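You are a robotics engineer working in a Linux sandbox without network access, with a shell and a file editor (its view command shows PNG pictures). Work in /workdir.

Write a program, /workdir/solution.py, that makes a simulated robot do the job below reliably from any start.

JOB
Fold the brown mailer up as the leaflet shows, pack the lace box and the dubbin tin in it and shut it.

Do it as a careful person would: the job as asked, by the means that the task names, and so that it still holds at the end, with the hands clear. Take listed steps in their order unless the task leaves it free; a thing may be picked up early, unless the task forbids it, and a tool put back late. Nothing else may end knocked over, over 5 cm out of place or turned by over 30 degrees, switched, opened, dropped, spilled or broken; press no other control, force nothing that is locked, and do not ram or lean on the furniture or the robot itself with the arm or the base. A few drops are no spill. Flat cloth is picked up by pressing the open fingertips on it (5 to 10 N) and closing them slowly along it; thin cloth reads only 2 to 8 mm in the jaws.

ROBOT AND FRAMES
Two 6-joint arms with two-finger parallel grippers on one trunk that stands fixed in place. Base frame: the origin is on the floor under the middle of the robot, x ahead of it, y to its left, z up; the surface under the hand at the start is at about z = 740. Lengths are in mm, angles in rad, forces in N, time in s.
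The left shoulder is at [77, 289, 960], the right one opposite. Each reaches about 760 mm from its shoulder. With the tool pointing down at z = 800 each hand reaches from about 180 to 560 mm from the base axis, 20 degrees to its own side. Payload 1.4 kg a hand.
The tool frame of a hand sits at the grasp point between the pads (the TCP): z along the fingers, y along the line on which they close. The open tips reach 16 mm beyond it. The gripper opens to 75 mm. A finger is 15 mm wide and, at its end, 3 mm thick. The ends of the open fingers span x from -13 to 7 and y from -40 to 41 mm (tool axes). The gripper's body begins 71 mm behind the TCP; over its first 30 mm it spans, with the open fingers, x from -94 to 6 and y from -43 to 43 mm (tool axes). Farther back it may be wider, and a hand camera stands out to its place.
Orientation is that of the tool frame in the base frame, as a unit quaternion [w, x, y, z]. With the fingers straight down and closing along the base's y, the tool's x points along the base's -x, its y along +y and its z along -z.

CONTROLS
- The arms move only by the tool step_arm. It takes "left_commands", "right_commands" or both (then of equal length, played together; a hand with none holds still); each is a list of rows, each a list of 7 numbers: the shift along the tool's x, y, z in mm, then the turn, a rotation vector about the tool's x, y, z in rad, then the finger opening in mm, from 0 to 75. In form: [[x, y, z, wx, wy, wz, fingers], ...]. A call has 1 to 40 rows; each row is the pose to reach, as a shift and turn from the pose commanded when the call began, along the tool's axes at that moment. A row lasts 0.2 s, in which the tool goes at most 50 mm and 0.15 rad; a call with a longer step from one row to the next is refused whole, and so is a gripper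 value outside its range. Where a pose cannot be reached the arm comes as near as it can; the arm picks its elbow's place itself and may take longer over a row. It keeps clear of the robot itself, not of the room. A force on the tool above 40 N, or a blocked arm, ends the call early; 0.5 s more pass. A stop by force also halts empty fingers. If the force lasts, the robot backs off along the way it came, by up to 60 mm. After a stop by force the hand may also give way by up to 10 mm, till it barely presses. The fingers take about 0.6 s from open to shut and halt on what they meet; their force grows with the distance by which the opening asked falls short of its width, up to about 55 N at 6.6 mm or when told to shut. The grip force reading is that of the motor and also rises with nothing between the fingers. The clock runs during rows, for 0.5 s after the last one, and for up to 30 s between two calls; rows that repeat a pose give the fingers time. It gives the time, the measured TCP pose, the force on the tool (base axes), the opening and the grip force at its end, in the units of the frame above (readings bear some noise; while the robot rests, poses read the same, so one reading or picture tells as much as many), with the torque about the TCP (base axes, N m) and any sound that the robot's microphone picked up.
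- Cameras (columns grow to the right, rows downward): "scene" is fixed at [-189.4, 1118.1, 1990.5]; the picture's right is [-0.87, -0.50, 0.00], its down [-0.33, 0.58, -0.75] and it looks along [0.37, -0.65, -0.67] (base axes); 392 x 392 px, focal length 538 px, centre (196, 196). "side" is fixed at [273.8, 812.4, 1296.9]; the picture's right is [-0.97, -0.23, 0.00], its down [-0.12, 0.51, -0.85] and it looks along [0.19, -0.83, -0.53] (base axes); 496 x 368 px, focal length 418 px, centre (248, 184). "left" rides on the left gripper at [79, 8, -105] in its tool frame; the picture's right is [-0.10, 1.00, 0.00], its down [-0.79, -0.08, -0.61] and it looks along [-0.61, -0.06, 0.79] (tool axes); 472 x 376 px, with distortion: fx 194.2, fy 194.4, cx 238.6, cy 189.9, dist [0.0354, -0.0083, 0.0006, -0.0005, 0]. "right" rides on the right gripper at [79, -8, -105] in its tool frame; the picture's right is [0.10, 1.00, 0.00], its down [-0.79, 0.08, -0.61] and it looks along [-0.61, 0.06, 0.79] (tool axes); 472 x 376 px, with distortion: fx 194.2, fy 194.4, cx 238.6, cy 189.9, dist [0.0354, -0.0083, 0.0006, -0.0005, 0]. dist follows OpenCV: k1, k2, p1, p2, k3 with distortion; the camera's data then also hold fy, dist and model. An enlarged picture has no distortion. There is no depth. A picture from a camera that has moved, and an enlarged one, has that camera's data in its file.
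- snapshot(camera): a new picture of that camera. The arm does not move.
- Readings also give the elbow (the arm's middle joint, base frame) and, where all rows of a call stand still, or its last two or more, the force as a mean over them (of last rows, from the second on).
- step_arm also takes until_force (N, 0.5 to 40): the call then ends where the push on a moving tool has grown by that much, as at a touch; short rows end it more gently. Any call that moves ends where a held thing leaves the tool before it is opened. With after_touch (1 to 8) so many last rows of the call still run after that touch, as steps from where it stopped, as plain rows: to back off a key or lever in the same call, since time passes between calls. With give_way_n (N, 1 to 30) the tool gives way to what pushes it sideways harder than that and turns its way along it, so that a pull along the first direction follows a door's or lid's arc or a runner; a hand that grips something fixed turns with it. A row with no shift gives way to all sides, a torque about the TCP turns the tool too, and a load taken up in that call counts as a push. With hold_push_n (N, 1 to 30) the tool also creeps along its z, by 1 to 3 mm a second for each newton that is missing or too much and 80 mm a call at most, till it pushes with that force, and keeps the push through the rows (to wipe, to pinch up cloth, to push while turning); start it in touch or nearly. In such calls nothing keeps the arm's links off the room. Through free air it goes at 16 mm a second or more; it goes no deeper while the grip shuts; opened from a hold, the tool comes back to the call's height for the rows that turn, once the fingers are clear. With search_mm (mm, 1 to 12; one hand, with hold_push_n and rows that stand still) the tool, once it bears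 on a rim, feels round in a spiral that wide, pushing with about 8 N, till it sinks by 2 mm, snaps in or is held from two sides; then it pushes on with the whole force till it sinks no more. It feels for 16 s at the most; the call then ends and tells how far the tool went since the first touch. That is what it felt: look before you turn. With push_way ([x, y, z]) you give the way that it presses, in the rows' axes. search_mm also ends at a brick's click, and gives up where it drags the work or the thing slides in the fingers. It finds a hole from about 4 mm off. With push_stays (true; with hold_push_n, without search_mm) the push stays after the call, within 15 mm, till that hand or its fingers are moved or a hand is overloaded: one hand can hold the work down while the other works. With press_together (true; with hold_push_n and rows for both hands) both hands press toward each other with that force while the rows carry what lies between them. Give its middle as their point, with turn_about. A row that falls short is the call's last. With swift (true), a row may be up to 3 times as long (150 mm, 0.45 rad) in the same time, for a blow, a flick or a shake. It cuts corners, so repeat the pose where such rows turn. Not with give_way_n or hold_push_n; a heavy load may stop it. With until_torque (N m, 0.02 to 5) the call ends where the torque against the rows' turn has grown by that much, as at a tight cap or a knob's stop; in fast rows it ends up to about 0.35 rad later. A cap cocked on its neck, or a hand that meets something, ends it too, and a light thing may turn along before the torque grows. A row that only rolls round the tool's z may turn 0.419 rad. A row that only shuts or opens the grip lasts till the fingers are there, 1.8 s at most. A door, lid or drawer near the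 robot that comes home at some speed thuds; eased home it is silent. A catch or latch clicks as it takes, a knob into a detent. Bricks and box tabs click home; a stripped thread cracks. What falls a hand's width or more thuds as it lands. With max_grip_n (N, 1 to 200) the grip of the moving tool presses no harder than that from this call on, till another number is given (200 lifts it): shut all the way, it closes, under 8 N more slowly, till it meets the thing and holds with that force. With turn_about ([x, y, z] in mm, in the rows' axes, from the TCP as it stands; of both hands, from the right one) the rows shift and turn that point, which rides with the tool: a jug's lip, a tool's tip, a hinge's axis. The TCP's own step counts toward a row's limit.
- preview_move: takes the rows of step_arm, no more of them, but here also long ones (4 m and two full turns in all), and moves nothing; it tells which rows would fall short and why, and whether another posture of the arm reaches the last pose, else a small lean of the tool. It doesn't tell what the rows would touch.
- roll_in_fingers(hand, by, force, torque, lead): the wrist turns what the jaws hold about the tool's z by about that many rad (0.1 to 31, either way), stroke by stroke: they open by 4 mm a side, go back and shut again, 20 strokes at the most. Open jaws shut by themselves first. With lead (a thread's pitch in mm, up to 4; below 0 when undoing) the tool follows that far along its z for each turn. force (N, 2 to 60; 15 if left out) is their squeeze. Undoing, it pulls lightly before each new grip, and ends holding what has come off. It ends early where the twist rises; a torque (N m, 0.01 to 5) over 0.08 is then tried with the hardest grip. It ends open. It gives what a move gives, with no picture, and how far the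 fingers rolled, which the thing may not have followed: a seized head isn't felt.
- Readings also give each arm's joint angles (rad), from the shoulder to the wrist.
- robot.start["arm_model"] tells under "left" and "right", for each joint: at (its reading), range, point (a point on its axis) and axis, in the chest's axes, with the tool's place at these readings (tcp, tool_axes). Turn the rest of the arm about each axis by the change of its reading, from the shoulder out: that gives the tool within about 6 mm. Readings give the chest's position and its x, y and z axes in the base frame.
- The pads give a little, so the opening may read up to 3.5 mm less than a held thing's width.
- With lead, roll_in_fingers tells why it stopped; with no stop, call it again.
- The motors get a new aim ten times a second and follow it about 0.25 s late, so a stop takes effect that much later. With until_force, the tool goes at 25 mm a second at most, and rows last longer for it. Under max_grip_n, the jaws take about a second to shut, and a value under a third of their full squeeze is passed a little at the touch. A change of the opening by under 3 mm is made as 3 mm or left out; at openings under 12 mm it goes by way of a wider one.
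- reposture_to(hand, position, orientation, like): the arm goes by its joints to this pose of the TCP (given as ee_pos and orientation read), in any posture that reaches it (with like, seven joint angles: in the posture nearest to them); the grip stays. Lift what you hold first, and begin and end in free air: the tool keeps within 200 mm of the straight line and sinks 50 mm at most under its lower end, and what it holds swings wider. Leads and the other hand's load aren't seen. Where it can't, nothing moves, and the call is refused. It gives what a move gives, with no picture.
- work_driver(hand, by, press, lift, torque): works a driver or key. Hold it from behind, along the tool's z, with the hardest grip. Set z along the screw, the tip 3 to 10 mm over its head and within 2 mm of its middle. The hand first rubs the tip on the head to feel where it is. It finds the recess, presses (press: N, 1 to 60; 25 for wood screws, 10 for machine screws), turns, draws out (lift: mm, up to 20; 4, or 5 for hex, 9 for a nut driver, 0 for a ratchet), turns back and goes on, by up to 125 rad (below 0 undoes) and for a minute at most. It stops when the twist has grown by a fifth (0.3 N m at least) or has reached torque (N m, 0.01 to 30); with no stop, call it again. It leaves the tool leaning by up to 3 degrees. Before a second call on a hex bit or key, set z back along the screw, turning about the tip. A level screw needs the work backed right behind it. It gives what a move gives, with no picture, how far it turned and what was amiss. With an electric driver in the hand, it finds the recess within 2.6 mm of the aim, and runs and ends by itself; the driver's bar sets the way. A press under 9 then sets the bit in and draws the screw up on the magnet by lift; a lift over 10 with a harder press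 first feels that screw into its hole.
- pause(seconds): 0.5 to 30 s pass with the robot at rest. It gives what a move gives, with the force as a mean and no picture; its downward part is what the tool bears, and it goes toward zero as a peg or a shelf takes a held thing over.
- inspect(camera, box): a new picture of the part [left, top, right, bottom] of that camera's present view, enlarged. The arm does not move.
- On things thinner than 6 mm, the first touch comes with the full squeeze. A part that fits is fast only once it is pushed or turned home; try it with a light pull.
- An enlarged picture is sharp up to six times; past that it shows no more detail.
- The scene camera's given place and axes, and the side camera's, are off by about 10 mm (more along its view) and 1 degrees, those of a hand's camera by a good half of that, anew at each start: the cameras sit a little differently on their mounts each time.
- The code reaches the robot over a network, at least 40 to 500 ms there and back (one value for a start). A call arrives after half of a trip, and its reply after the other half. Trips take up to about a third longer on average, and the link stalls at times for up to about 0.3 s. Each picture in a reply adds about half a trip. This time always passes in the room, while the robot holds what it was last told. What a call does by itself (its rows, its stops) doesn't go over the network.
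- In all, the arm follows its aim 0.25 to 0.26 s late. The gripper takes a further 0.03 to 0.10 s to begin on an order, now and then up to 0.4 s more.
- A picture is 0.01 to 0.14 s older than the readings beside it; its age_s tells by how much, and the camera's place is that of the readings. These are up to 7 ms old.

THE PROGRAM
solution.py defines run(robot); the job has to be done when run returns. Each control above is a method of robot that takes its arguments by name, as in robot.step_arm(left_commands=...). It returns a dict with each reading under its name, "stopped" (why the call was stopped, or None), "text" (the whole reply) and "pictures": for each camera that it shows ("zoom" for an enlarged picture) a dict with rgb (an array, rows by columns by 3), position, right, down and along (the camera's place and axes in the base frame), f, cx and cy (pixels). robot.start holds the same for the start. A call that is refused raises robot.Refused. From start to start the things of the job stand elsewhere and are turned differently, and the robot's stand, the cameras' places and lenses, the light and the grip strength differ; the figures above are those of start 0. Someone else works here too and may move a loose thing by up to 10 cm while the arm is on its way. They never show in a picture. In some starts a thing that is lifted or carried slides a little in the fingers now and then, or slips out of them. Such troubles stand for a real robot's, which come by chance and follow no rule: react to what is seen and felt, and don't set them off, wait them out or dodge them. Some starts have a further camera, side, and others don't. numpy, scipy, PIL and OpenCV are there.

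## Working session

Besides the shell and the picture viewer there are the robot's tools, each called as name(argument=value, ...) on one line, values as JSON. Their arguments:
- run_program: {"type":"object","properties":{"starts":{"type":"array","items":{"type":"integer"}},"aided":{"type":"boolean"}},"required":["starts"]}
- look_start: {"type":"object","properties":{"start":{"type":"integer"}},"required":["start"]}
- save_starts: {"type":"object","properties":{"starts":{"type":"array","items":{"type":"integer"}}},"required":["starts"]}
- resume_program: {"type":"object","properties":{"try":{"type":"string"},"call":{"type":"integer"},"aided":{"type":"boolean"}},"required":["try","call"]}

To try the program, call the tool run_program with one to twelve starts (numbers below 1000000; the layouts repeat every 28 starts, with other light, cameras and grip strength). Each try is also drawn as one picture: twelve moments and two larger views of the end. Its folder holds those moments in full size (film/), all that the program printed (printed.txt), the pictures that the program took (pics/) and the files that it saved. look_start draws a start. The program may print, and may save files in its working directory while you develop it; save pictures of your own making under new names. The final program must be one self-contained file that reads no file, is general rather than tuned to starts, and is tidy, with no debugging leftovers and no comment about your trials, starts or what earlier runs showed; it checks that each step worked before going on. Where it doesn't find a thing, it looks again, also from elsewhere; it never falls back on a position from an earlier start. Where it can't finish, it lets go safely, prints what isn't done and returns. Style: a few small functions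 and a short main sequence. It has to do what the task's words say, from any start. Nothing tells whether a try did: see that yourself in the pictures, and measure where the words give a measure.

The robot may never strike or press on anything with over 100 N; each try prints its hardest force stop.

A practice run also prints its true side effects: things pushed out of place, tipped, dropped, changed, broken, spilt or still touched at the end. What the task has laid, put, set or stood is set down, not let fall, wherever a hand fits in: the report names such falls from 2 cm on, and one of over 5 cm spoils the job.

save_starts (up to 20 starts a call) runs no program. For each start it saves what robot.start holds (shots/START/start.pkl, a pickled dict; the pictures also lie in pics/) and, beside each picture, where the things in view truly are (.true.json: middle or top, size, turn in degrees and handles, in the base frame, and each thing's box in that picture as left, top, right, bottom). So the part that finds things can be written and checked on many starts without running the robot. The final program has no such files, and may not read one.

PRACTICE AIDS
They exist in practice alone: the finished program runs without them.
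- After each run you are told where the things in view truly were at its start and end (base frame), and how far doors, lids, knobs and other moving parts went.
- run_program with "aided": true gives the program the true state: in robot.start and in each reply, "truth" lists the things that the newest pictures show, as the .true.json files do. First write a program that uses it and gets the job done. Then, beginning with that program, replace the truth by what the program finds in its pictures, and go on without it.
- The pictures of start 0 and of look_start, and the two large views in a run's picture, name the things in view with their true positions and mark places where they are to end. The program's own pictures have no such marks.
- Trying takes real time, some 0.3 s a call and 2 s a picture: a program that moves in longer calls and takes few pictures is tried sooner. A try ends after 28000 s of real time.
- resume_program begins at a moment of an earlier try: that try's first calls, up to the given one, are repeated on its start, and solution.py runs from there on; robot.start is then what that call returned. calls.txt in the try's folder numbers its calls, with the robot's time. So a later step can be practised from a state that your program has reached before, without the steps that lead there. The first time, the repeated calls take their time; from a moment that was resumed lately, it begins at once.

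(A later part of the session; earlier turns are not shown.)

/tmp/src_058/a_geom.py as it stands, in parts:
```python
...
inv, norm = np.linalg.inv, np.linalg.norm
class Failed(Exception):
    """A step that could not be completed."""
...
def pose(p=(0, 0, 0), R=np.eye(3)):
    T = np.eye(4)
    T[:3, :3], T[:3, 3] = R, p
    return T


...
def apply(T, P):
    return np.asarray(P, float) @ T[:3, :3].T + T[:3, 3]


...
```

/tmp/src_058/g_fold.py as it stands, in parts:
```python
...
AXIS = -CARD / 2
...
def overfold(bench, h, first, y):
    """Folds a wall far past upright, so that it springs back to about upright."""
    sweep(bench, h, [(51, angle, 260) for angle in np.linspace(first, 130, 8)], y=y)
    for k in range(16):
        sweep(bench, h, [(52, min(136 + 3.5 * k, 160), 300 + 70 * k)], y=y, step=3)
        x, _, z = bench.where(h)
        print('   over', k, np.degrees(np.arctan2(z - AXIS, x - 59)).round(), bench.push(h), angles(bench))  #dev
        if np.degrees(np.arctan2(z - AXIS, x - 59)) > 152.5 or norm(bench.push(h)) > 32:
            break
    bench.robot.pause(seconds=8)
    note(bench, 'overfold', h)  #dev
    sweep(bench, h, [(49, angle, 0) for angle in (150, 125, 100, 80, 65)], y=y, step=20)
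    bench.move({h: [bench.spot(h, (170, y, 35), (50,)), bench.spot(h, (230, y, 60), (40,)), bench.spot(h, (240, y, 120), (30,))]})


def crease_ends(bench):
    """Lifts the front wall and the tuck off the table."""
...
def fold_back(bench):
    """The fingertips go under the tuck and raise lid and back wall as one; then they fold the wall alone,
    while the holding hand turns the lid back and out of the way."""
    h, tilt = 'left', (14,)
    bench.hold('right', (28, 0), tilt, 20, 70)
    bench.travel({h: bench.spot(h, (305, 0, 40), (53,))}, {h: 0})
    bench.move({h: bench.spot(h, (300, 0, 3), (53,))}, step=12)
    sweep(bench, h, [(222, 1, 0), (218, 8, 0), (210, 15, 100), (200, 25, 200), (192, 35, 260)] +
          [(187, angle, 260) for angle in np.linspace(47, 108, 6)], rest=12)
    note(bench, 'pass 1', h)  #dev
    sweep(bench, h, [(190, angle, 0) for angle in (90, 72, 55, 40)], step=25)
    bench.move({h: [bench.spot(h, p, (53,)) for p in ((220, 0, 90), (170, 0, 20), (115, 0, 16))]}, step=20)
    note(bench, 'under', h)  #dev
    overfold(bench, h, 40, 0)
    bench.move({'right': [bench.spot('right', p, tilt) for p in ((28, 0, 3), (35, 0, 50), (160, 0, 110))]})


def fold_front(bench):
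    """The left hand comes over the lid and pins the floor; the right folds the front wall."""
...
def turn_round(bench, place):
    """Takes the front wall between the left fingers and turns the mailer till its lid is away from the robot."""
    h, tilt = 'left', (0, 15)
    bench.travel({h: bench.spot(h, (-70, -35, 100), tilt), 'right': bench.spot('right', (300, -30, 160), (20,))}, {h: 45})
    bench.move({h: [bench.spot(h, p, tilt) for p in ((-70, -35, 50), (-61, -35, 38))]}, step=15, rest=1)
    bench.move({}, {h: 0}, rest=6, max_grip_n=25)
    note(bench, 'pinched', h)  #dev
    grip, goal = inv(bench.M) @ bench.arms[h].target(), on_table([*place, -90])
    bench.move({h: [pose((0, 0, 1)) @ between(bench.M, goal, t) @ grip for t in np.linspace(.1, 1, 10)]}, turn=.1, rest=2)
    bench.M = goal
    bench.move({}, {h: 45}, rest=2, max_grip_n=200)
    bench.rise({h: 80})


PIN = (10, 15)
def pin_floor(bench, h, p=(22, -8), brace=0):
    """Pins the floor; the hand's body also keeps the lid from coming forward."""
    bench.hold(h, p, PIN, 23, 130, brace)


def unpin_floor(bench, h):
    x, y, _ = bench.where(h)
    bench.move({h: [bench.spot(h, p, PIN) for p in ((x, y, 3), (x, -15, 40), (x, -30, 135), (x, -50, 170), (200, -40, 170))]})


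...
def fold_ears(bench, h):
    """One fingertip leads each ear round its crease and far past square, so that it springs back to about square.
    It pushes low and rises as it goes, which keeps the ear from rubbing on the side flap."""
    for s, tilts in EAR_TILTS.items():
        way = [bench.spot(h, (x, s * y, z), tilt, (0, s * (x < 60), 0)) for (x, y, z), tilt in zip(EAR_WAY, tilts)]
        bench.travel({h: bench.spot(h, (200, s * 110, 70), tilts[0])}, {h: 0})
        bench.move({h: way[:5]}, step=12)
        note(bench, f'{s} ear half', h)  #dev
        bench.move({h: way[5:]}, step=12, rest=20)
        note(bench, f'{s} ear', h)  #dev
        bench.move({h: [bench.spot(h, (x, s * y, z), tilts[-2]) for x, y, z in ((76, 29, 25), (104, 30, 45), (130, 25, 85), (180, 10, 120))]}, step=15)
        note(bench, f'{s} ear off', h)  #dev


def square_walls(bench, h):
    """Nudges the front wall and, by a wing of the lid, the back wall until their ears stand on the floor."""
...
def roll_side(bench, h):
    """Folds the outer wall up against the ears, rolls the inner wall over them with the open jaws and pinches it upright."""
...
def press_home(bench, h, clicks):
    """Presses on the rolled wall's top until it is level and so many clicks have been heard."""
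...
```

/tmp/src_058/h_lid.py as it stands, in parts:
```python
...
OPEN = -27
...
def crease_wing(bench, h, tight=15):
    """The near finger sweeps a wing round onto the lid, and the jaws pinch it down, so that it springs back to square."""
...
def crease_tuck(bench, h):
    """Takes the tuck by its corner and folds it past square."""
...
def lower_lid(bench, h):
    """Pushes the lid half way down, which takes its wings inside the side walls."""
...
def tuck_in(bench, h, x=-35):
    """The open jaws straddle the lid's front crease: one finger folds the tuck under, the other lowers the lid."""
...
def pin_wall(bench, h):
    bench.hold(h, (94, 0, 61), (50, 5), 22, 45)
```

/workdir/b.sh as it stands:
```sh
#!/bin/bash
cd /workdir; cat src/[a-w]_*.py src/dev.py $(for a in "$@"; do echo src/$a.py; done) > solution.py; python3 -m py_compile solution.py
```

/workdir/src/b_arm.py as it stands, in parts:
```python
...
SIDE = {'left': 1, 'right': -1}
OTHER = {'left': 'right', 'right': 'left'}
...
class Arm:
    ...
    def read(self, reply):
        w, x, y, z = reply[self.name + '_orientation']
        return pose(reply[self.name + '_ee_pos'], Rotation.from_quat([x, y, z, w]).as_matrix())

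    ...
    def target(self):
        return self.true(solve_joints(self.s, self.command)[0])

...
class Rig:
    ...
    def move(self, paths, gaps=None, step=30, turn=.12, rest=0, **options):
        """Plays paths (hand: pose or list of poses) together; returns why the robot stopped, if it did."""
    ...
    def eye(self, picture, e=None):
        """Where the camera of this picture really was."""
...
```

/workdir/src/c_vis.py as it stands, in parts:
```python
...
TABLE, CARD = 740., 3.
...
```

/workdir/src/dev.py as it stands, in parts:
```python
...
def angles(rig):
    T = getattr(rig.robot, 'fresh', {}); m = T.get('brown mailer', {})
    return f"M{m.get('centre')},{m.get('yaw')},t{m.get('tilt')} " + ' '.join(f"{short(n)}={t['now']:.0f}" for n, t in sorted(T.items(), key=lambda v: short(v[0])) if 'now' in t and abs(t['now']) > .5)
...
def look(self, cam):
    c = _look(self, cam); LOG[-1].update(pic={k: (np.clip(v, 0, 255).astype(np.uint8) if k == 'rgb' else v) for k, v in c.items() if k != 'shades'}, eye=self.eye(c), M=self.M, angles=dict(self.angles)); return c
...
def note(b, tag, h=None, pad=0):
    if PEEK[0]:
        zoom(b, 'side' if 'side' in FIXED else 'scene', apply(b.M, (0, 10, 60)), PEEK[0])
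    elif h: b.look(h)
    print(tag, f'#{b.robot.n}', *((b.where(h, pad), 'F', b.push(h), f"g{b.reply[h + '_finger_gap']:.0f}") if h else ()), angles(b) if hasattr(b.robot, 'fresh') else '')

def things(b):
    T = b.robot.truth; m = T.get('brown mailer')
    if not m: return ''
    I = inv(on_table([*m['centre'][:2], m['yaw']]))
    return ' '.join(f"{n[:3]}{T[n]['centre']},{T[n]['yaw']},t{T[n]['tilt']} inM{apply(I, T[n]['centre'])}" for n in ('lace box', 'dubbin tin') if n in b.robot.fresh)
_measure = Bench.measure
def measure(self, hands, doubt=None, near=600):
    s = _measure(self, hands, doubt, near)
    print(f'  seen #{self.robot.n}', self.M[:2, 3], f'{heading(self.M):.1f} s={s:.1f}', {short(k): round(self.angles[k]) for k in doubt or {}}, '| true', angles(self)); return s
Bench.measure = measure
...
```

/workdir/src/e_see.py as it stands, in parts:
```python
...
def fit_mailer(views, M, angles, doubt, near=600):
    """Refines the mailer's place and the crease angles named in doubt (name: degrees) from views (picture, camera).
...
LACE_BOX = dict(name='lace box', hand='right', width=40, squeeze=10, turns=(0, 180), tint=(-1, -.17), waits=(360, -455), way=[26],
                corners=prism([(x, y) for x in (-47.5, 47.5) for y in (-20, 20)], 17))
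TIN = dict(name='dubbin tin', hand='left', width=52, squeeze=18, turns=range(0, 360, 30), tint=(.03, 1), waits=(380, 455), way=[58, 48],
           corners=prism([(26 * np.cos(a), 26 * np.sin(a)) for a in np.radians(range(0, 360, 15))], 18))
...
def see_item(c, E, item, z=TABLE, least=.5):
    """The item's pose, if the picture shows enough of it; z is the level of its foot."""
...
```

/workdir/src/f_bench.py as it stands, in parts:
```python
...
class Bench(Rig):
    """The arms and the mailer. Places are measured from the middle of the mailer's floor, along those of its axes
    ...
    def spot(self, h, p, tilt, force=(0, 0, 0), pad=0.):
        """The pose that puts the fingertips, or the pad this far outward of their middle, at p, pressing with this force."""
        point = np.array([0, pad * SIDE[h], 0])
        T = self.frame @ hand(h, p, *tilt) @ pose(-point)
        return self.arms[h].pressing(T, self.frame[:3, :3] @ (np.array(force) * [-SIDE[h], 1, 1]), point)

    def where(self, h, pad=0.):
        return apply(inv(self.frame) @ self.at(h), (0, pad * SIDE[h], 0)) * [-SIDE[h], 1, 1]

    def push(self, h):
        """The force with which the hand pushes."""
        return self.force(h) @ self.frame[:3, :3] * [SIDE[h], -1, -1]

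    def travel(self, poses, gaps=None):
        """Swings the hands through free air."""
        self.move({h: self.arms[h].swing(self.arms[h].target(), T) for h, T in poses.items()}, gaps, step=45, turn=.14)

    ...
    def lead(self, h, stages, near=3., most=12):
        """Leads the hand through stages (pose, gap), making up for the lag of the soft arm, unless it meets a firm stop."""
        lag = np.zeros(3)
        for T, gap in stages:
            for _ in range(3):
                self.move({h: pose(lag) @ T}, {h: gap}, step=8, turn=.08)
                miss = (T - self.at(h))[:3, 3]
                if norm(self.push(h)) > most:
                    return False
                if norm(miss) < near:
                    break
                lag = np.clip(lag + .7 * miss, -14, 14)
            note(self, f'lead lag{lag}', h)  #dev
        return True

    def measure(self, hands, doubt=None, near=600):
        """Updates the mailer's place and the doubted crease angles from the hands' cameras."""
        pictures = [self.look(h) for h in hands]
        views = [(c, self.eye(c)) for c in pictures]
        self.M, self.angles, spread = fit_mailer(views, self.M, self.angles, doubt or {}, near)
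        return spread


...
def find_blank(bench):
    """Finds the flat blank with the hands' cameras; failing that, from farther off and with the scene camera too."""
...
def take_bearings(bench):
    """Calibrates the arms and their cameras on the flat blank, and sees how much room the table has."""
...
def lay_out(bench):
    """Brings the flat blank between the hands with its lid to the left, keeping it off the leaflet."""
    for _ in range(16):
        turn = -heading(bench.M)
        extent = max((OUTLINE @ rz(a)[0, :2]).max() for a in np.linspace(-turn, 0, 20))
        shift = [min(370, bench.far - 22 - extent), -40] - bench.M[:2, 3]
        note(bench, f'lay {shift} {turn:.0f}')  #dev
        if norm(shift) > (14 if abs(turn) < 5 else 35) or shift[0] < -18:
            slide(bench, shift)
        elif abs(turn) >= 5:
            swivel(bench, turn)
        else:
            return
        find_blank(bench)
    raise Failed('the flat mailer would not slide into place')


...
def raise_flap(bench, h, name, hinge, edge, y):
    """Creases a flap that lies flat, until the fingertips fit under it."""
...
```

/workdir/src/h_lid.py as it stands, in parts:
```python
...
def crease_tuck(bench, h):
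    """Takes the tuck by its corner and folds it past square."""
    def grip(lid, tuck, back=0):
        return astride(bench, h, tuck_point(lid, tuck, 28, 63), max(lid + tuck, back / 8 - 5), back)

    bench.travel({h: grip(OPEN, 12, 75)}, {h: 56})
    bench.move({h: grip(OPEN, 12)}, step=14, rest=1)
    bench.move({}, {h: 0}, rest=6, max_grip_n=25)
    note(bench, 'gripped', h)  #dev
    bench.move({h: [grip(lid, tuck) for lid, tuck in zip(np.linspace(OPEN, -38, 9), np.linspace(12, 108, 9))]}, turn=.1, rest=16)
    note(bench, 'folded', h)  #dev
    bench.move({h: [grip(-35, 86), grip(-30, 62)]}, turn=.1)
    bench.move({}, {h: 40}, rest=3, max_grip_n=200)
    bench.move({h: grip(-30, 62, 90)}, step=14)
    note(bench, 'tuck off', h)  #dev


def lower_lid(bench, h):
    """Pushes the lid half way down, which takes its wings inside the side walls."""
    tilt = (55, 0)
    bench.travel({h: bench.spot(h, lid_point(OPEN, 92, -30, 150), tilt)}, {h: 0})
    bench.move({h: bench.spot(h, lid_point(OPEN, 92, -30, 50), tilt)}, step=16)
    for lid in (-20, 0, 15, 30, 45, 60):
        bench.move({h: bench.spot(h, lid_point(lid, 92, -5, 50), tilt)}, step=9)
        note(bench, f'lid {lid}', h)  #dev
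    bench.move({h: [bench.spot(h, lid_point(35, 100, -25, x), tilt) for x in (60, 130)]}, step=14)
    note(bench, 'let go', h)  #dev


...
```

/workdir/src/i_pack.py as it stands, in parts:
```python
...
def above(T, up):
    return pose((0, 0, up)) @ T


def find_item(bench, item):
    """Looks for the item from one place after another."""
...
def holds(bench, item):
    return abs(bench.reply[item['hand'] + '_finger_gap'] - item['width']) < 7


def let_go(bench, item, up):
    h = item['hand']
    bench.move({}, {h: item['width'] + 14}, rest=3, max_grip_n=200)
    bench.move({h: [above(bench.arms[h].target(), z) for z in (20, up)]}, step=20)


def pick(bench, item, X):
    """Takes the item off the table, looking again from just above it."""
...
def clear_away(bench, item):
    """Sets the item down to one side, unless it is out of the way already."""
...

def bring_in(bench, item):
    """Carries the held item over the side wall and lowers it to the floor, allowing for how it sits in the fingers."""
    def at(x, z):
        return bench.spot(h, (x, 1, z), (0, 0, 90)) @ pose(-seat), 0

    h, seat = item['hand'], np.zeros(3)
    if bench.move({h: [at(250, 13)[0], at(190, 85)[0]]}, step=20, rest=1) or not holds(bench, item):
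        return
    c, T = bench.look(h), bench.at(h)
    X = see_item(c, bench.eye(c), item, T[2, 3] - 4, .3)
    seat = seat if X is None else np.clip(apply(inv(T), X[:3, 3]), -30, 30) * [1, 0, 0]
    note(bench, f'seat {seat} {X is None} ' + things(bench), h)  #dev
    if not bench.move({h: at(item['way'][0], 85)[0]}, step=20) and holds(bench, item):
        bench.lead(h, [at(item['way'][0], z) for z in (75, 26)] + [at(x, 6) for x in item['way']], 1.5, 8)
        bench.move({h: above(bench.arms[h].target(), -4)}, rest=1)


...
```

```bash
cd /workdir && ls -lt src/x*.py | head -20; for r in 044 045 046 049 050 051 052 053; do d=$(ls -d runs/$r*); echo "=== $d"; ls $d | tr '\n' ' '; echo; [ -f $d/solution.py ] && awk '/^def main/,0' $d/solution.py; done
```

```text
-rw-r--r-- 1 agent agent  257 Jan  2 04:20 src/x15.py
-rw-r--r-- 1 agent agent  244 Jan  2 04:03 src/x13.py
-rw-r--r-- 1 agent agent  698 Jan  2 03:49 src/x12.py
-rw-r--r-- 1 agent agent  594 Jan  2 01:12 src/x14.py
-rw-r--r-- 1 agent agent 1754 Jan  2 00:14 src/x11.py
-rw-r--r-- 1 agent agent  397 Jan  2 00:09 src/x10b.py
-rw-r--r-- 1 agent agent 2351 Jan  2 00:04 src/x10.py
-rw-r--r-- 1 agent agent  479 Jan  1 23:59 src/x9b.py
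-rw-r--r-- 1 agent agent 1376 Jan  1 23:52 src/x9.py
-rw-r--r-- 1 agent agent 1346 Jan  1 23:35 src/x7.py
-rw-r--r-- 1 agent agent 1474 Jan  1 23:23 src/x8.py
-rw-r--r-- 1 agent agent 1013 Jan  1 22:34 src/x6.py
-rw-r--r-- 1 agent agent 2324 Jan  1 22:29 src/x4.py
-rw-r--r-- 1 agent agent 1223 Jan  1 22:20 src/x5.py
-rw-r--r-- 1 agent agent 1685 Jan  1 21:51 src/x3.py
-rw-r--r-- 1 agent agent 1455 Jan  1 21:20 src/x2.py
-rw-r--r-- 1 agent agent 1712 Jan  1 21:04 src/x1.py
=== runs/044_start0
calls.txt film film.png log.pkl pics printed.txt solution.py 
def main(robot, G):
    b, M = resume(robot, G, '043', 110); h = R
    sweep(b, h, [(49, angle, 260) for angle in np.linspace(22, 116, 7)], y=-25)
    for a, m in ((124, 260), (130, 260), (136, 300), (141, 400), (146, 500), (150, 570), (154, 640), (158, 720)):
        sweep(b, h, [(49, a, m)], y=-25, step=3)
        note(b, f'{a}', h); print('     L', b.where(L), b.push(L), b.reply['left_wrist_torque'])
        if a in (136, 146): zoom(b, 'scene', apply(b.M, (0, 0, 60)), 200); zoom(b, 'side', apply(b.M, (0, 0, 60)), 200)
        if b.reply['stopped']: print(b.reply['text'][:900]); break
=== runs/045_start0
calls.txt film film.png log.pkl pics printed.txt solution.py 
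def main(robot, G):
    b, M = resume(robot, G, '044', 110); h = R; tilt = (0, 20)
    overfold(b, R, 22, -25)
    b.move({'left': [b.spot('left', p, tilt) for p in ((26, -10, 3), (10, -10, 40), (0, -10, 110))]})
    note(b, 'front done', R)
    b.angles.update(front=88, back=84, lid=-30); seen(b, (L, R), {'back': 6, 'lid': 10, 'front': 6})
    turn_round(b, (385, 0))
    park(b, x=200); seen(b, (L, R), {'back': 6, 'lid': 6, 'front': 6})
    pin_floor(b, L); note(b, 'pinned', L)
    fold_ears(b, R); unpin_floor(b, L)
    pin_floor(b, R); note(b, 'pinned', R)
    fold_ears(b, L)
    raise_flap(b, L, 165, 229, -16, 55, lambda t: 0)
    note(b, 'raised', L)
    raise_side(b, L); PEEK[0] = 130
    roll_side(b, L); note(b, 'done', L)
=== runs/046_start0
calls.txt film film.png log.pkl pics printed.txt solution.py 
def main(robot, G):
    b, M = resume(robot, G, '045', 179); b.angles.update({f'{h} {e} ear': 68 for h in SIDE for e in ('front', 'back')}, front=84, back=78)
    raise_flap(b, L, 'left inner', 165, 229, -16)
    raise_side(b, L); PEEK[0] = 130
    roll_side(b, L); note(b, 'done', L)
=== runs/049_start0
calls.txt film film.png log.pkl pics printed.txt solution.py 
def main(robot, G):
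    b, M = resume(robot, G, '048', 87)
    fold_back(b); note(b, 'back done', R)
    fold_front(b); note(b, 'front done', R)
    b.angles.update(front=92, back=90, lid=-33); seen(b, (L, R), {'back': 6, 'lid': 10, 'front': 6})
    turn_round(b, (385, 0))
    park(b, x=200); seen(b, (L, R), {'back': 6, 'lid': 6, 'front': 6})
    pin_floor(b, R, 3); note(b, 'pinned', R)
    fold_ears(b, L); unpin_floor(b, R); b.travel({R: b.spot(R, (200, -8, 150), PIN)})
    pin_floor(b, L, 6); note(b, 'pinned', L)
    fold_ears(b, R); b.angles.update({f'{h} {e} ear': 88 for h in SIDE for e in ('front', 'back')}, front=86, back=86)
    assert all(robot.truth[f'{h} {e} ear']['now'] > 70 for h in SIDE for e in ('front', 'back'))
    raise_flap(b, R, 'right inner', 165, 229, -16)
    square_walls(b, R)
    raise_side(b, R)
    roll_side(b, R); note(b, 'done', R); peek(b, b.M, rad=160); peek(b, b.M, rad=160, cam='scene')
=== runs/050_start0
calls.txt film film.png log.pkl pics printed.txt solution.py 
def main(robot, G):
    b, M = resume(robot, G, '049', 253); h = R
    straddle(b, h, ((73, 26, 6, 30, 0), (71, 19, 0, 32, 0)))
    for f in (20, 35, 200):
        b.move({h: b.spot(h, (95, -10, 19), (0, 20))}, {h: 0}, step=3, rest=6, max_grip_n=f)
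        note(b, f'pinched {f}', h); print(b.reply['right_finger_gap'], b.reply['right_grip_force'])
    b.move({}, {h: 30}, rest=3, max_grip_n=200)
    note(b, 'opened', h)
    b.rise({h: 80}); note(b, 'done', R); peek(b, b.M, rad=160); peek(b, b.M, rad=160, cam='scene')
=== runs/051_start0
calls.txt film film.png log.pkl pics printed.txt solution.py 
def main(robot, G):
    b, M = resume(robot, G, '050', 265); h = R
    for n in (6, 12, 18, 24):
        b.move({h: b.spot(h, (95, -10, 19), (0, 20), (0, 0, -n))}, step=2, rest=2)
        note(b, f'down {n}', h)
    print(b.reply['text'][:1500])
    b.move({h: b.spot(h, (95, -10, 19), (0, 20))}, step=3)
    b.move({}, {h: 30}, rest=3, max_grip_n=200)
    note(b, 'opened', h)
    b.rise({h: 70}); t = (50, 12)
    b.move({h: b.spot(h, (76, 0, 80), t)}, {h: 0})
    for n in (0, 5, 10, 15, 20, 25):
        b.move({h: b.spot(h, (76, 0, 61), t, (n * .25, 0, -n))}, step=3, rest=2)
        note(b, f'press {n}', h)
    b.move({h: b.spot(h, (76, 0, 90), t)}, step=8); note(b, 'off', h)
=== runs/052_start0
calls.txt film film.png log.pkl pics printed.txt solution.py 
def main(robot, G):
    b, M = resume(robot, G, '051', 291)
    b.angles.update({'front': 90, 'back': 88, 'lid': -27, 'right outer': 90, 'right top': 90, 'right inner': 90, **{f'{h} {e} ear': 86 for h in SIDE for e in ('front', 'back')}})
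    b.move({R: b.spot(R, (200, -10, 130), (30, 12))})
    unpin_floor(b, L); park(b, x=200); seen(b, (L, R), {'lid': 6})
    pin_floor(b, R, 0, 6); note(b, 'pinned', R)
    raise_flap(b, L, 'left inner', 165, 229, -16)
    roll_side(b, L)
    press_home(b, L)
    PEEK[0] = 190
    crease_wing(b, L)
    unpin_floor(b, R); note(b, 'free', R)
=== runs/053_start0
calls.txt film film.png log.pkl pics printed.txt solution.py 
def main(robot, G):
    b, M = resume(robot, G, '052', 347); h = L
    b.move({h: b.spot(h, (95, -10, 20), (0, 20), (0, 0, -22))}, step=3, rest=1); note(b, 'down', h)
    for n in (35, 25, 18, 12):
        b.move({h: b.spot(h, (95, -10, 20), (0, 20), (0, 0, -22))}, rest=3, max_grip_n=n); note(b, f'grip {n}', h); print(b.reply[h + '_grip_force'], b.reply[h + '_finger_gap'])
    p = b.where(h)
    b.move({h: b.spot(h, p, (0, 20))}, step=5)
    b.move({}, {h: 30}, rest=3, max_grip_n=200); note(b, 'opened', h)
    b.rise({h: 70})
    press_home(b, L)
```

```bash
cd /workdir && mkdir -p old && mv src/x*.py old/ && python3 - <<'EOF'
import re
p='src/i_pack.py'; s=open(p).read()
i=s.index('def bring_in')
s=s[:i]+'''def over_box(bench, h, x, z):
    return bench.spot(h, (x, 1, z), (0, 0, 90))


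def bring_in(bench, item):
    """Carries the held item over the side wall and lowers it to the floor, allowing for how it sits in the fingers."""
    def at(x, z):
        return over_box(bench, h, x, z) @ pose(-seat), 0

    h, seat = item['hand'], np.zeros(3)
    if bench.move({h: [at(260, 13)[0], at(215, 85)[0]]}, step=20, rest=1) or not holds(bench, item):
        return
    (c, E), = bench.measure((h,))
    X = see_item(c, E, item, bench.at(h)[2, 3] - 4, .3)
    seat = seat if X is None else np.clip(apply(inv(bench.at(h)), X[:3, 3]), -30, 30) * [1, 0, 0]
    log(bench, f'seat {seat} {X is None} ' + things(bench), h)  #dev
    if not bench.move({h: [at(x, 85)[0] for x in (190, item['way'][0])]}, step=20, rest=1) and holds(bench, item):
        bench.measure((h,))
        bench.lead(h, [at(item['way'][0], z) for z in (75, 26)] + [at(x, 6) for x in item['way']], 1.5, 8)
        bench.move({h: above(bench.arms[h].target(), -4)}, rest=1)


def pack(bench, item):
    h = item['hand']
    for _ in range(4):
        pick(bench, item, find_item(bench, item))
        bring_in(bench, item)
        let_go(bench, item, 100)
        (c, E), = bench.measure((h,))
        X = see_item(c, E, item, TABLE + CARD, .3)
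        log(bench, f'packed {None if X is None else apply(inv(bench.M), X[:3, 3])} ' + things(bench))  #dev
        bench.move({h: over_box(bench, h, 260, 110)})
        if X is not None and (abs(apply(inv(bench.M), X[:3, 3])[:2]) < [80, 50]).all():
            return
    raise Failed(f'the {item["name"]} is not in the mailer')
'''
open(p,'w').write(s)

p='src/f_bench.py'; s=open(p).read()
s=s.replace('''        """Updates the mailer's place and the doubted crease angles from the hands' cameras."""
        pictures = [self.look(h) for h in hands]
        views = [(c, self.eye(c)) for c in pictures]
        self.M, self.angles, spread = fit_mailer(views, self.M, self.angles, doubt or {}, near)
        return spread
''','''        """Updates the mailer's place and the doubted crease angles from the hands' cameras; gives the views."""
        views = [(c, self.eye(c)) for c in map(self.look, hands)]
        self.M, self.angles, self.spread = fit_mailer(views, self.M, self.angles, doubt or {}, near)
        return views

    def survey(self, doubt=None):
        """Takes both hands to the sides and measures the mailer from there."""
        self.travel({h: self.spot(h, (200, -30, 130), (15,)) for h in SIDE})
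        return self.measure(SIDE, doubt)
''')
s=s.replace("note(self, f'lead lag{lag}', h)","log(self, f'lead lag{lag}', h)")
s=s.replace("note(bench, f'lay {shift} {turn:.0f}')","log(bench, f'lay {shift} {turn:.0f} far {bench.far} near {bench.near}')")
open(p,'w').write(s)

p='src/g_fold.py'; s=open(p).read()
for t in ("'pass 1'","'under'","'held'","'pinched', h)  #dev\n    grip","f'{s} ear half'","'nudge'","f'jaw ","'pinched'","f'grip ","f'press ", "f'{s} ear off'"):
    s=s.replace("note(bench, "+t,"log(bench, "+t)
s=s.replace("        print('   over', k, np.degrees(np.arctan2(z - AXIS, x - 59)).round(), bench.push(h), angles(bench))  #dev\n","")
s=s.replace("note(bench, 'overfold', h)","note(bench, f'overfold {k}', h)")
open(p,'w').write(s)
p='src/h_lid.py'; s=open(p).read()
for t in ("f'lid {lid}'","'gripped'","f'press "):
    s=s.replace("note(bench, "+t,"log(bench, "+t)
open(p,'w').write(s)

p='src/dev.py'; s=open(p).read()
s=s.replace("s = _measure(self, hands, doubt, near)\n","v = _measure(self, hands, doubt, near); s = self.spread\n").replace("angles(self)); return s","angles(self)); return v")
s=s.replace("def things(b):","""def log(b, tag, h=None, pad=0):
    print(tag, f'#{b.robot.n}', *((b.where(h, pad), 'F', b.push(h), f"g{b.reply[h + '_finger_gap']:.0f}") if h else ()))
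def things(b):""")
open(p,'w').write(s)
EOF
cat > src/w_main.py <<'EOF'


# ---------------------------------------------------------------- the job

def make_room(bench):
    find_blank(bench)
    take_bearings(bench)
    for item in (LACE_BOX, TIN):
        clear_away(bench, item)
    find_blank(bench)
    lay_out(bench)
    take_bearings(bench)


def raise_front_and_back(bench):
    crease_ends(bench)
    fold_back(bench)
    fold_front(bench)
    bench.angles.update(front=92, back=90, lid=-33)
    bench.measure(SIDE, {'back': 6, 'lid': 10, 'front': 6})
    turn_round(bench, (380, 0))
    bench.survey({'back': 6, 'lid': 6, 'front': 6})


def turn_ears_in(bench):
    pin_floor(bench, 'right', brace=3)
    fold_ears(bench, 'left')
    unpin_floor(bench, 'right')
    bench.travel({'right': bench.spot('right', (200, -8, 150), PIN)})
    pin_floor(bench, 'left', brace=6)
    fold_ears(bench, 'right')
    bench.angles.update({f'{h} {end} ear': 88 for h in SIDE for end in ('front', 'back')}, front=86, back=86)


def lock_side(bench, h):
    clicks = bench.clicks + 2
    raise_flap(bench, h, h + ' inner', 165, 229, -16)
    if h == 'right':
        square_walls(bench, h)
    roll_side(bench, h)
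    press_home(bench, h, clicks)
    note(bench, f'side {bench.clicks - clicks + 2} clicks', h)  #dev
    bench.move({h: bench.spot(h, (200, -10, 130), (30, 12))})
    bench.angles.update({f'{h} {part}': 90 for part in ('outer', 'top', 'inner')}, front=90, back=89, lid=OPEN)
    unpin_floor(bench, OTHER[h])
    bench.survey({'lid': 6})


def lock_sides(bench):
    lock_side(bench, 'right')
    pin_floor(bench, 'right', (22, 0), 6)
    lock_side(bench, 'left')


def crease_lid(bench):
    for h in SIDE:
        pin_floor(bench, OTHER[h], (15, -2))
        crease_wing(bench, h)
        bench.angles[h + ' wing'] = 90
        if h == 'right':
            crease_tuck(bench, h)
            bench.angles['tuck'] = 58
        unpin_floor(bench, OTHER[h])
        bench.survey({'lid': 6, 'left wing': 11, 'right wing': 11, 'tuck': 11})


def pack_both(bench):
    for item in (LACE_BOX, TIN):
        pack(bench, item)


def shut(bench):
    bench.survey({'lid': 6, 'left wing': 6, 'right wing': 6, 'tuck': 6})
    pin_wall(bench, 'left')
    lower_lid(bench, 'right')
    tuck_in(bench, 'right')
    bench.move({'left': [bench.spot('left', p, (50, 5)) for p in ((95, -5, 63), (110, -5, 110))]})
    bench.angles.update(lid=90, tuck=90)
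    bench.survey({'lid': 11})


STEPS = [make_room, raise_front_and_back, turn_ears_in, lock_sides, crease_lid, pack_both, shut]
EOF
cat > src/x_all.py <<'EOF'
def main(robot, G):
    b = G['rig'] = Bench(robot)
    for step in STEPS:
        print('==', step.__name__, robot.n, round(b.reply['time']), f'cpu {time.process_time():.0f}'); step(b)
    print('END', robot.n, round(b.reply['time']), things(b))
EOF
./b.sh x_all
```

```text
(no output)
```

run_program(starts=[1], aided=true)

```text
start 1: the program ran to its end; ended at 954 s after 582 calls; force stops 1, the hardest at 44 N; side effects: mailer flap is still touched; picture: runs/060_start1/film.png
truly, at the start (base frame, mm): brown mailer middle [370.0, 117.0, 741.0], turned -55.0 degrees; lace box middle [363.0, -327.0, 748.0], turned -73.0 degrees; brown mailer inside top [373.0, 120.0, 743.0], turned -55.0 degrees; dubbin tin middle [442.0, 393.0, 749.0], turned 23.0 degrees; brown mailer left back ear middle [372.0, 268.0, 741.0], turned to 0.0 degrees (shut 90.0, open 0.0); brown mailer left wall top middle [274.0, 252.0, 741.0], turned to 0.0 degrees (shut 90.0, open 0.0); brown mailer left outer wall middle [294.0, 223.0, 741.0], turned to -0.0 degrees (shut 90.0, open 0.0); brown mailer left inner wall middle [254.0, 280.0, 741.0], turned to 0.0 degrees (shut 90.0, open 0.0); brown mailer right front ear middle [367.0, -33.0, 741.0], turned to -0.0 degrees (shut 90.0, open 0.0); brown mailer front wall middle [296.0, 65.0, 741.0], turned to 0.0 degrees (shut 90.0, open 0.0); brown mailer left lid wing middle [452.0, 312.0, 741.0], turned to 0.0 degrees (shut 90.0, open 0.0); brown mailer back wall middle [443.0, 170.0, 741.0], turned to -0.0 degrees (shut 90.0, open 0.0); brown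 mailer left front ear middle [227.0, 165.0, 741.0], turned to -0.0 degrees (shut 90.0, open 0.0); brown mailer right outer wall middle [445.0, 11.0, 741.0], turned to -0.0 degrees (shut 90.0, open 0.0); brown mailer lid middle [516.0, 221.0, 741.0], turned to -0.0 degrees (shut 90.0, open 0.0); brown mailer right wall top middle [465.0, -17.0, 741.0], turned to 0.0 degrees (shut 90.0, open 0.0)
truly, at the end (base frame, mm): brown mailer middle [386.0, -91.0, 764.0], turned -163.0 degrees; lace box middle [366.0, -115.0, 768.0], turned 22.0 degrees; brown mailer inside top [388.0, -95.0, 764.0], turned -163.0 degrees; dubbin tin middle [451.0, -106.0, 762.0], turned -163.0 degrees; brown mailer right lid wing middle [330.0, -199.0, 862.0], turned to 92.8 degrees (shut 90.0, open 0.0); brown mailer lid middle [418.0, -193.0, 850.0], turned to -5.4 degrees (shut 90.0, open 0.0); brown mailer tuck flap middle [421.0, -203.0, 923.0], turned to 65.1 degrees (shut 90.0, open 0.0); brown mailer right wall top middle [303.0, -142.0, 822.0], turned to 94.3 degrees (shut 90.0, open 0.0); brown mailer right back ear middle [308.0, -160.0, 779.0], turned to 89.5 degrees (shut 90.0, open 0.0); brown mailer right inner wall middle [303.0, -130.0, 793.0], turned to 85.0 degrees (shut 90.0, open 0.0); brown mailer right outer wall middle [296.0, -132.0, 793.0], turned to 89.6 degrees (shut 90.0, open 0.0); brown mailer back wall middle [406.0, -155.0, 770.0], turned to 89.4 degrees (shut 90.0, open 0.0); brown mailer right front ear middle [290.0, -102.0, 804.0], turned to 89.5 degrees (shut 90.0, open 0.0); brown mailer left lid wing middle [501.0, -146.0, 861.0], turned to 76.2 degrees (shut 90.0, open 0.0); brown mailer front wall middle [374.0, -50.0, 815.0], turned to 89.6 degrees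 (shut 90.0, open 0.0); brown mailer left wall top middle [484.0, -86.0, 822.0], turned to 93.8 degrees (shut 90.0, open 0.0)
truly, parts that move: brown mailer left back ear turns from 90 (shut) to 0 (open) degrees: 0 at the start, -53.3 to 149.1 on the way, 89.5 at the end; brown mailer left wall top turns from 90 (shut) to 0 (open) degrees: 0 at the start, -0.6 to 99.2 on the way, 93.8 at the end; brown mailer left outer wall turns from 90 (shut) to 0 (open) degrees: -0 at the start, -0 to 90.4 on the way, 89.6 at the end; brown mailer left inner wall turns from 90 (shut) to 0 (open) degrees: 0 at the start, -0.4 to 110.3 on the way, 85.5 at the end; brown mailer right front ear turns from 90 (shut) to 0 (open) degrees: -0 at the start, -73.6 to 152.1 on the way, 89.5 at the end; brown mailer front wall turns from 90 (shut) to 0 (open) degrees: 0 at the start, 0 to 159.7 on the way, 89.6 at the end; brown mailer left lid wing turns from 90 (shut) to 0 (open) degrees: 0 at the start, -1.6 to 163.3 on the way, 76.2 at the end; brown mailer back wall turns from 90 (shut) to 0 (open) degrees: -0 at the start, -0 to 153.4 on the way, 89.4 at the end
| true M[377.0, 2.0, 741.0],-88.0,t0 bw=89 fw=90 l=-29 lbe=90 lfe=90 liw=86 llw=95 low=90 lwt=93 rlw=93 rwt=94 tf=56
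packed [-45.4   3.9   0. ] lac[381.0, -22.0, 751.0],92.0,t0 inM[24.1  3.2  8. ] dub[379.0, 52.0, 752.0],-96.0,t0 inM[-49.9   3.7   9. ] #528
== shut 529 885 cpu 24
  seen #532 [386.3   1.5] -89.4 s=0.7 {'l': -26, 'lw': 89, 'rw': 100, 't': 47} | true M[378.0, 6.0, 741.0],-88.0,t0 lbe=90 lfe=90 liw=86 llw=76 low=90 lwt=93 rbe=90 rfe=90 riw=85 rlw=93 row=90 rwt=94
lid -20 #546 [ 50.2  97.9 144.5] F [-0.5 -1.7  0.7] g0
lid 0 #547 [ 50.4  67.4 151.8] F [-0.2 -3.1 -0.1] g0
lid 15 #548 [ 51.1  43.8 149.9] F [-1.4 -2.7 -0.9] g0
lid 30 #549 [ 50.5  24.7 144. ] F [-0.2 -3.3 -0.1] g0
lid 45 #550 [ 50.   -2.2 128.6] F [0.  0.1 0.6] g0
lid 60 #551 [ 51.2 -17.5 111. ] F [-0.2 -1.9  0.1] g0
let go #553 [130.3  20.9 157.5] F [0.4 1.7 0.1] g0 M[319.0, 1.0, 741.0],-113.0,t0 bw=91 fw=90 l=4 lbe=90 lfe=90 liw=86 llw=76 low=90 lwt=93 rlw=93 rwt=94 tf=56
lead lag[ 1.6 -6.7 -3.2] #557 [-34.8  -9.3 151.4] F [ 1.7  0.7 -3.1] g75
lead lag[-7.   0.3 -0.7] #560 [-32.7 -25.4 118.7] F [ 0.5 -2.  -0.7] g75
lead lag[-1.4  2.  -0.9] #563 [-33.5 -24.9 110.2] F [-1.5  1.6  0.2] g69
STOP 564 stopped in row 2 (right hand): the held thing left the tool; the commanded pose is now the measured one
lead lag[-1.4  2.  -0.9] #564 [-31.5 -21.8 108. ] F [-1.5 -0.1 -0.1] g55
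lead lag[-2.7  3.1 -3. ] #566 [-31.7 -20.7 107.3] F [ 1.  -0.3 -5.5] g55
lead lag[-14.    1.4 -14. ] #569 [-33.8 -21.2 101. ] F [  3.1  -0.2 -11.3] g55
turned #572 [-34.3  -2.3 112.6] F [ -4.    1.9 -13.4] g50 M[326.0, -12.0, 744.0],-99.0,t1 bw=91 fw=90 l=18 lbe=90 lfe=90 liw=85 llw=76 low=90 lwt=95 rlw=93 rwt=94 tf=71
press 80 0 #574 [-39.   -3.1 103. ] F [ -0.1   0.8 -16.4] g71
press 90 3 #575 [-39.6  -1.1  99.7] F [  1.8   9.3 -30.8] g71
STOP 576 stopped in row 5 (right hand): the force on the tool passed its limit at 44 N (the readings are from after the stop); the commanded pose is now the measured one
press 90 12 #576 [-41.3   6.6 106.1] F [  0.3   4.4 -11.3] g71
off #578 [-12.6 -65.9 136.1] F [0.1 0.3 0.3] g70 M[295.0, -31.0, 741.0],-90.0,t0 bw=91 fw=90 l=6 lbe=90 lfe=90 liw=86 llw=76 low=90 lwt=94 rlw=93 rwt=94 tf=62
  seen #582 [415.   -0.7] -76.2 s=10.4 {'l': 90} | true M[386.0, -91.0, 764.0],-163.0,t22 bw=89 fw=90 l=-5 llw=76 lwt=94 rbe=90 rfe=90 riw=85 rlw=93 row=90 rwt=94 tf=65
END 582 953 lac[366.0, -115.0, 768.0],22.0,t22 inM[26.1 17.1 25. ] dub[451.0, -106.0, 762.0],-163.0,t22 inM[-57.8  33.3  19. ]
```

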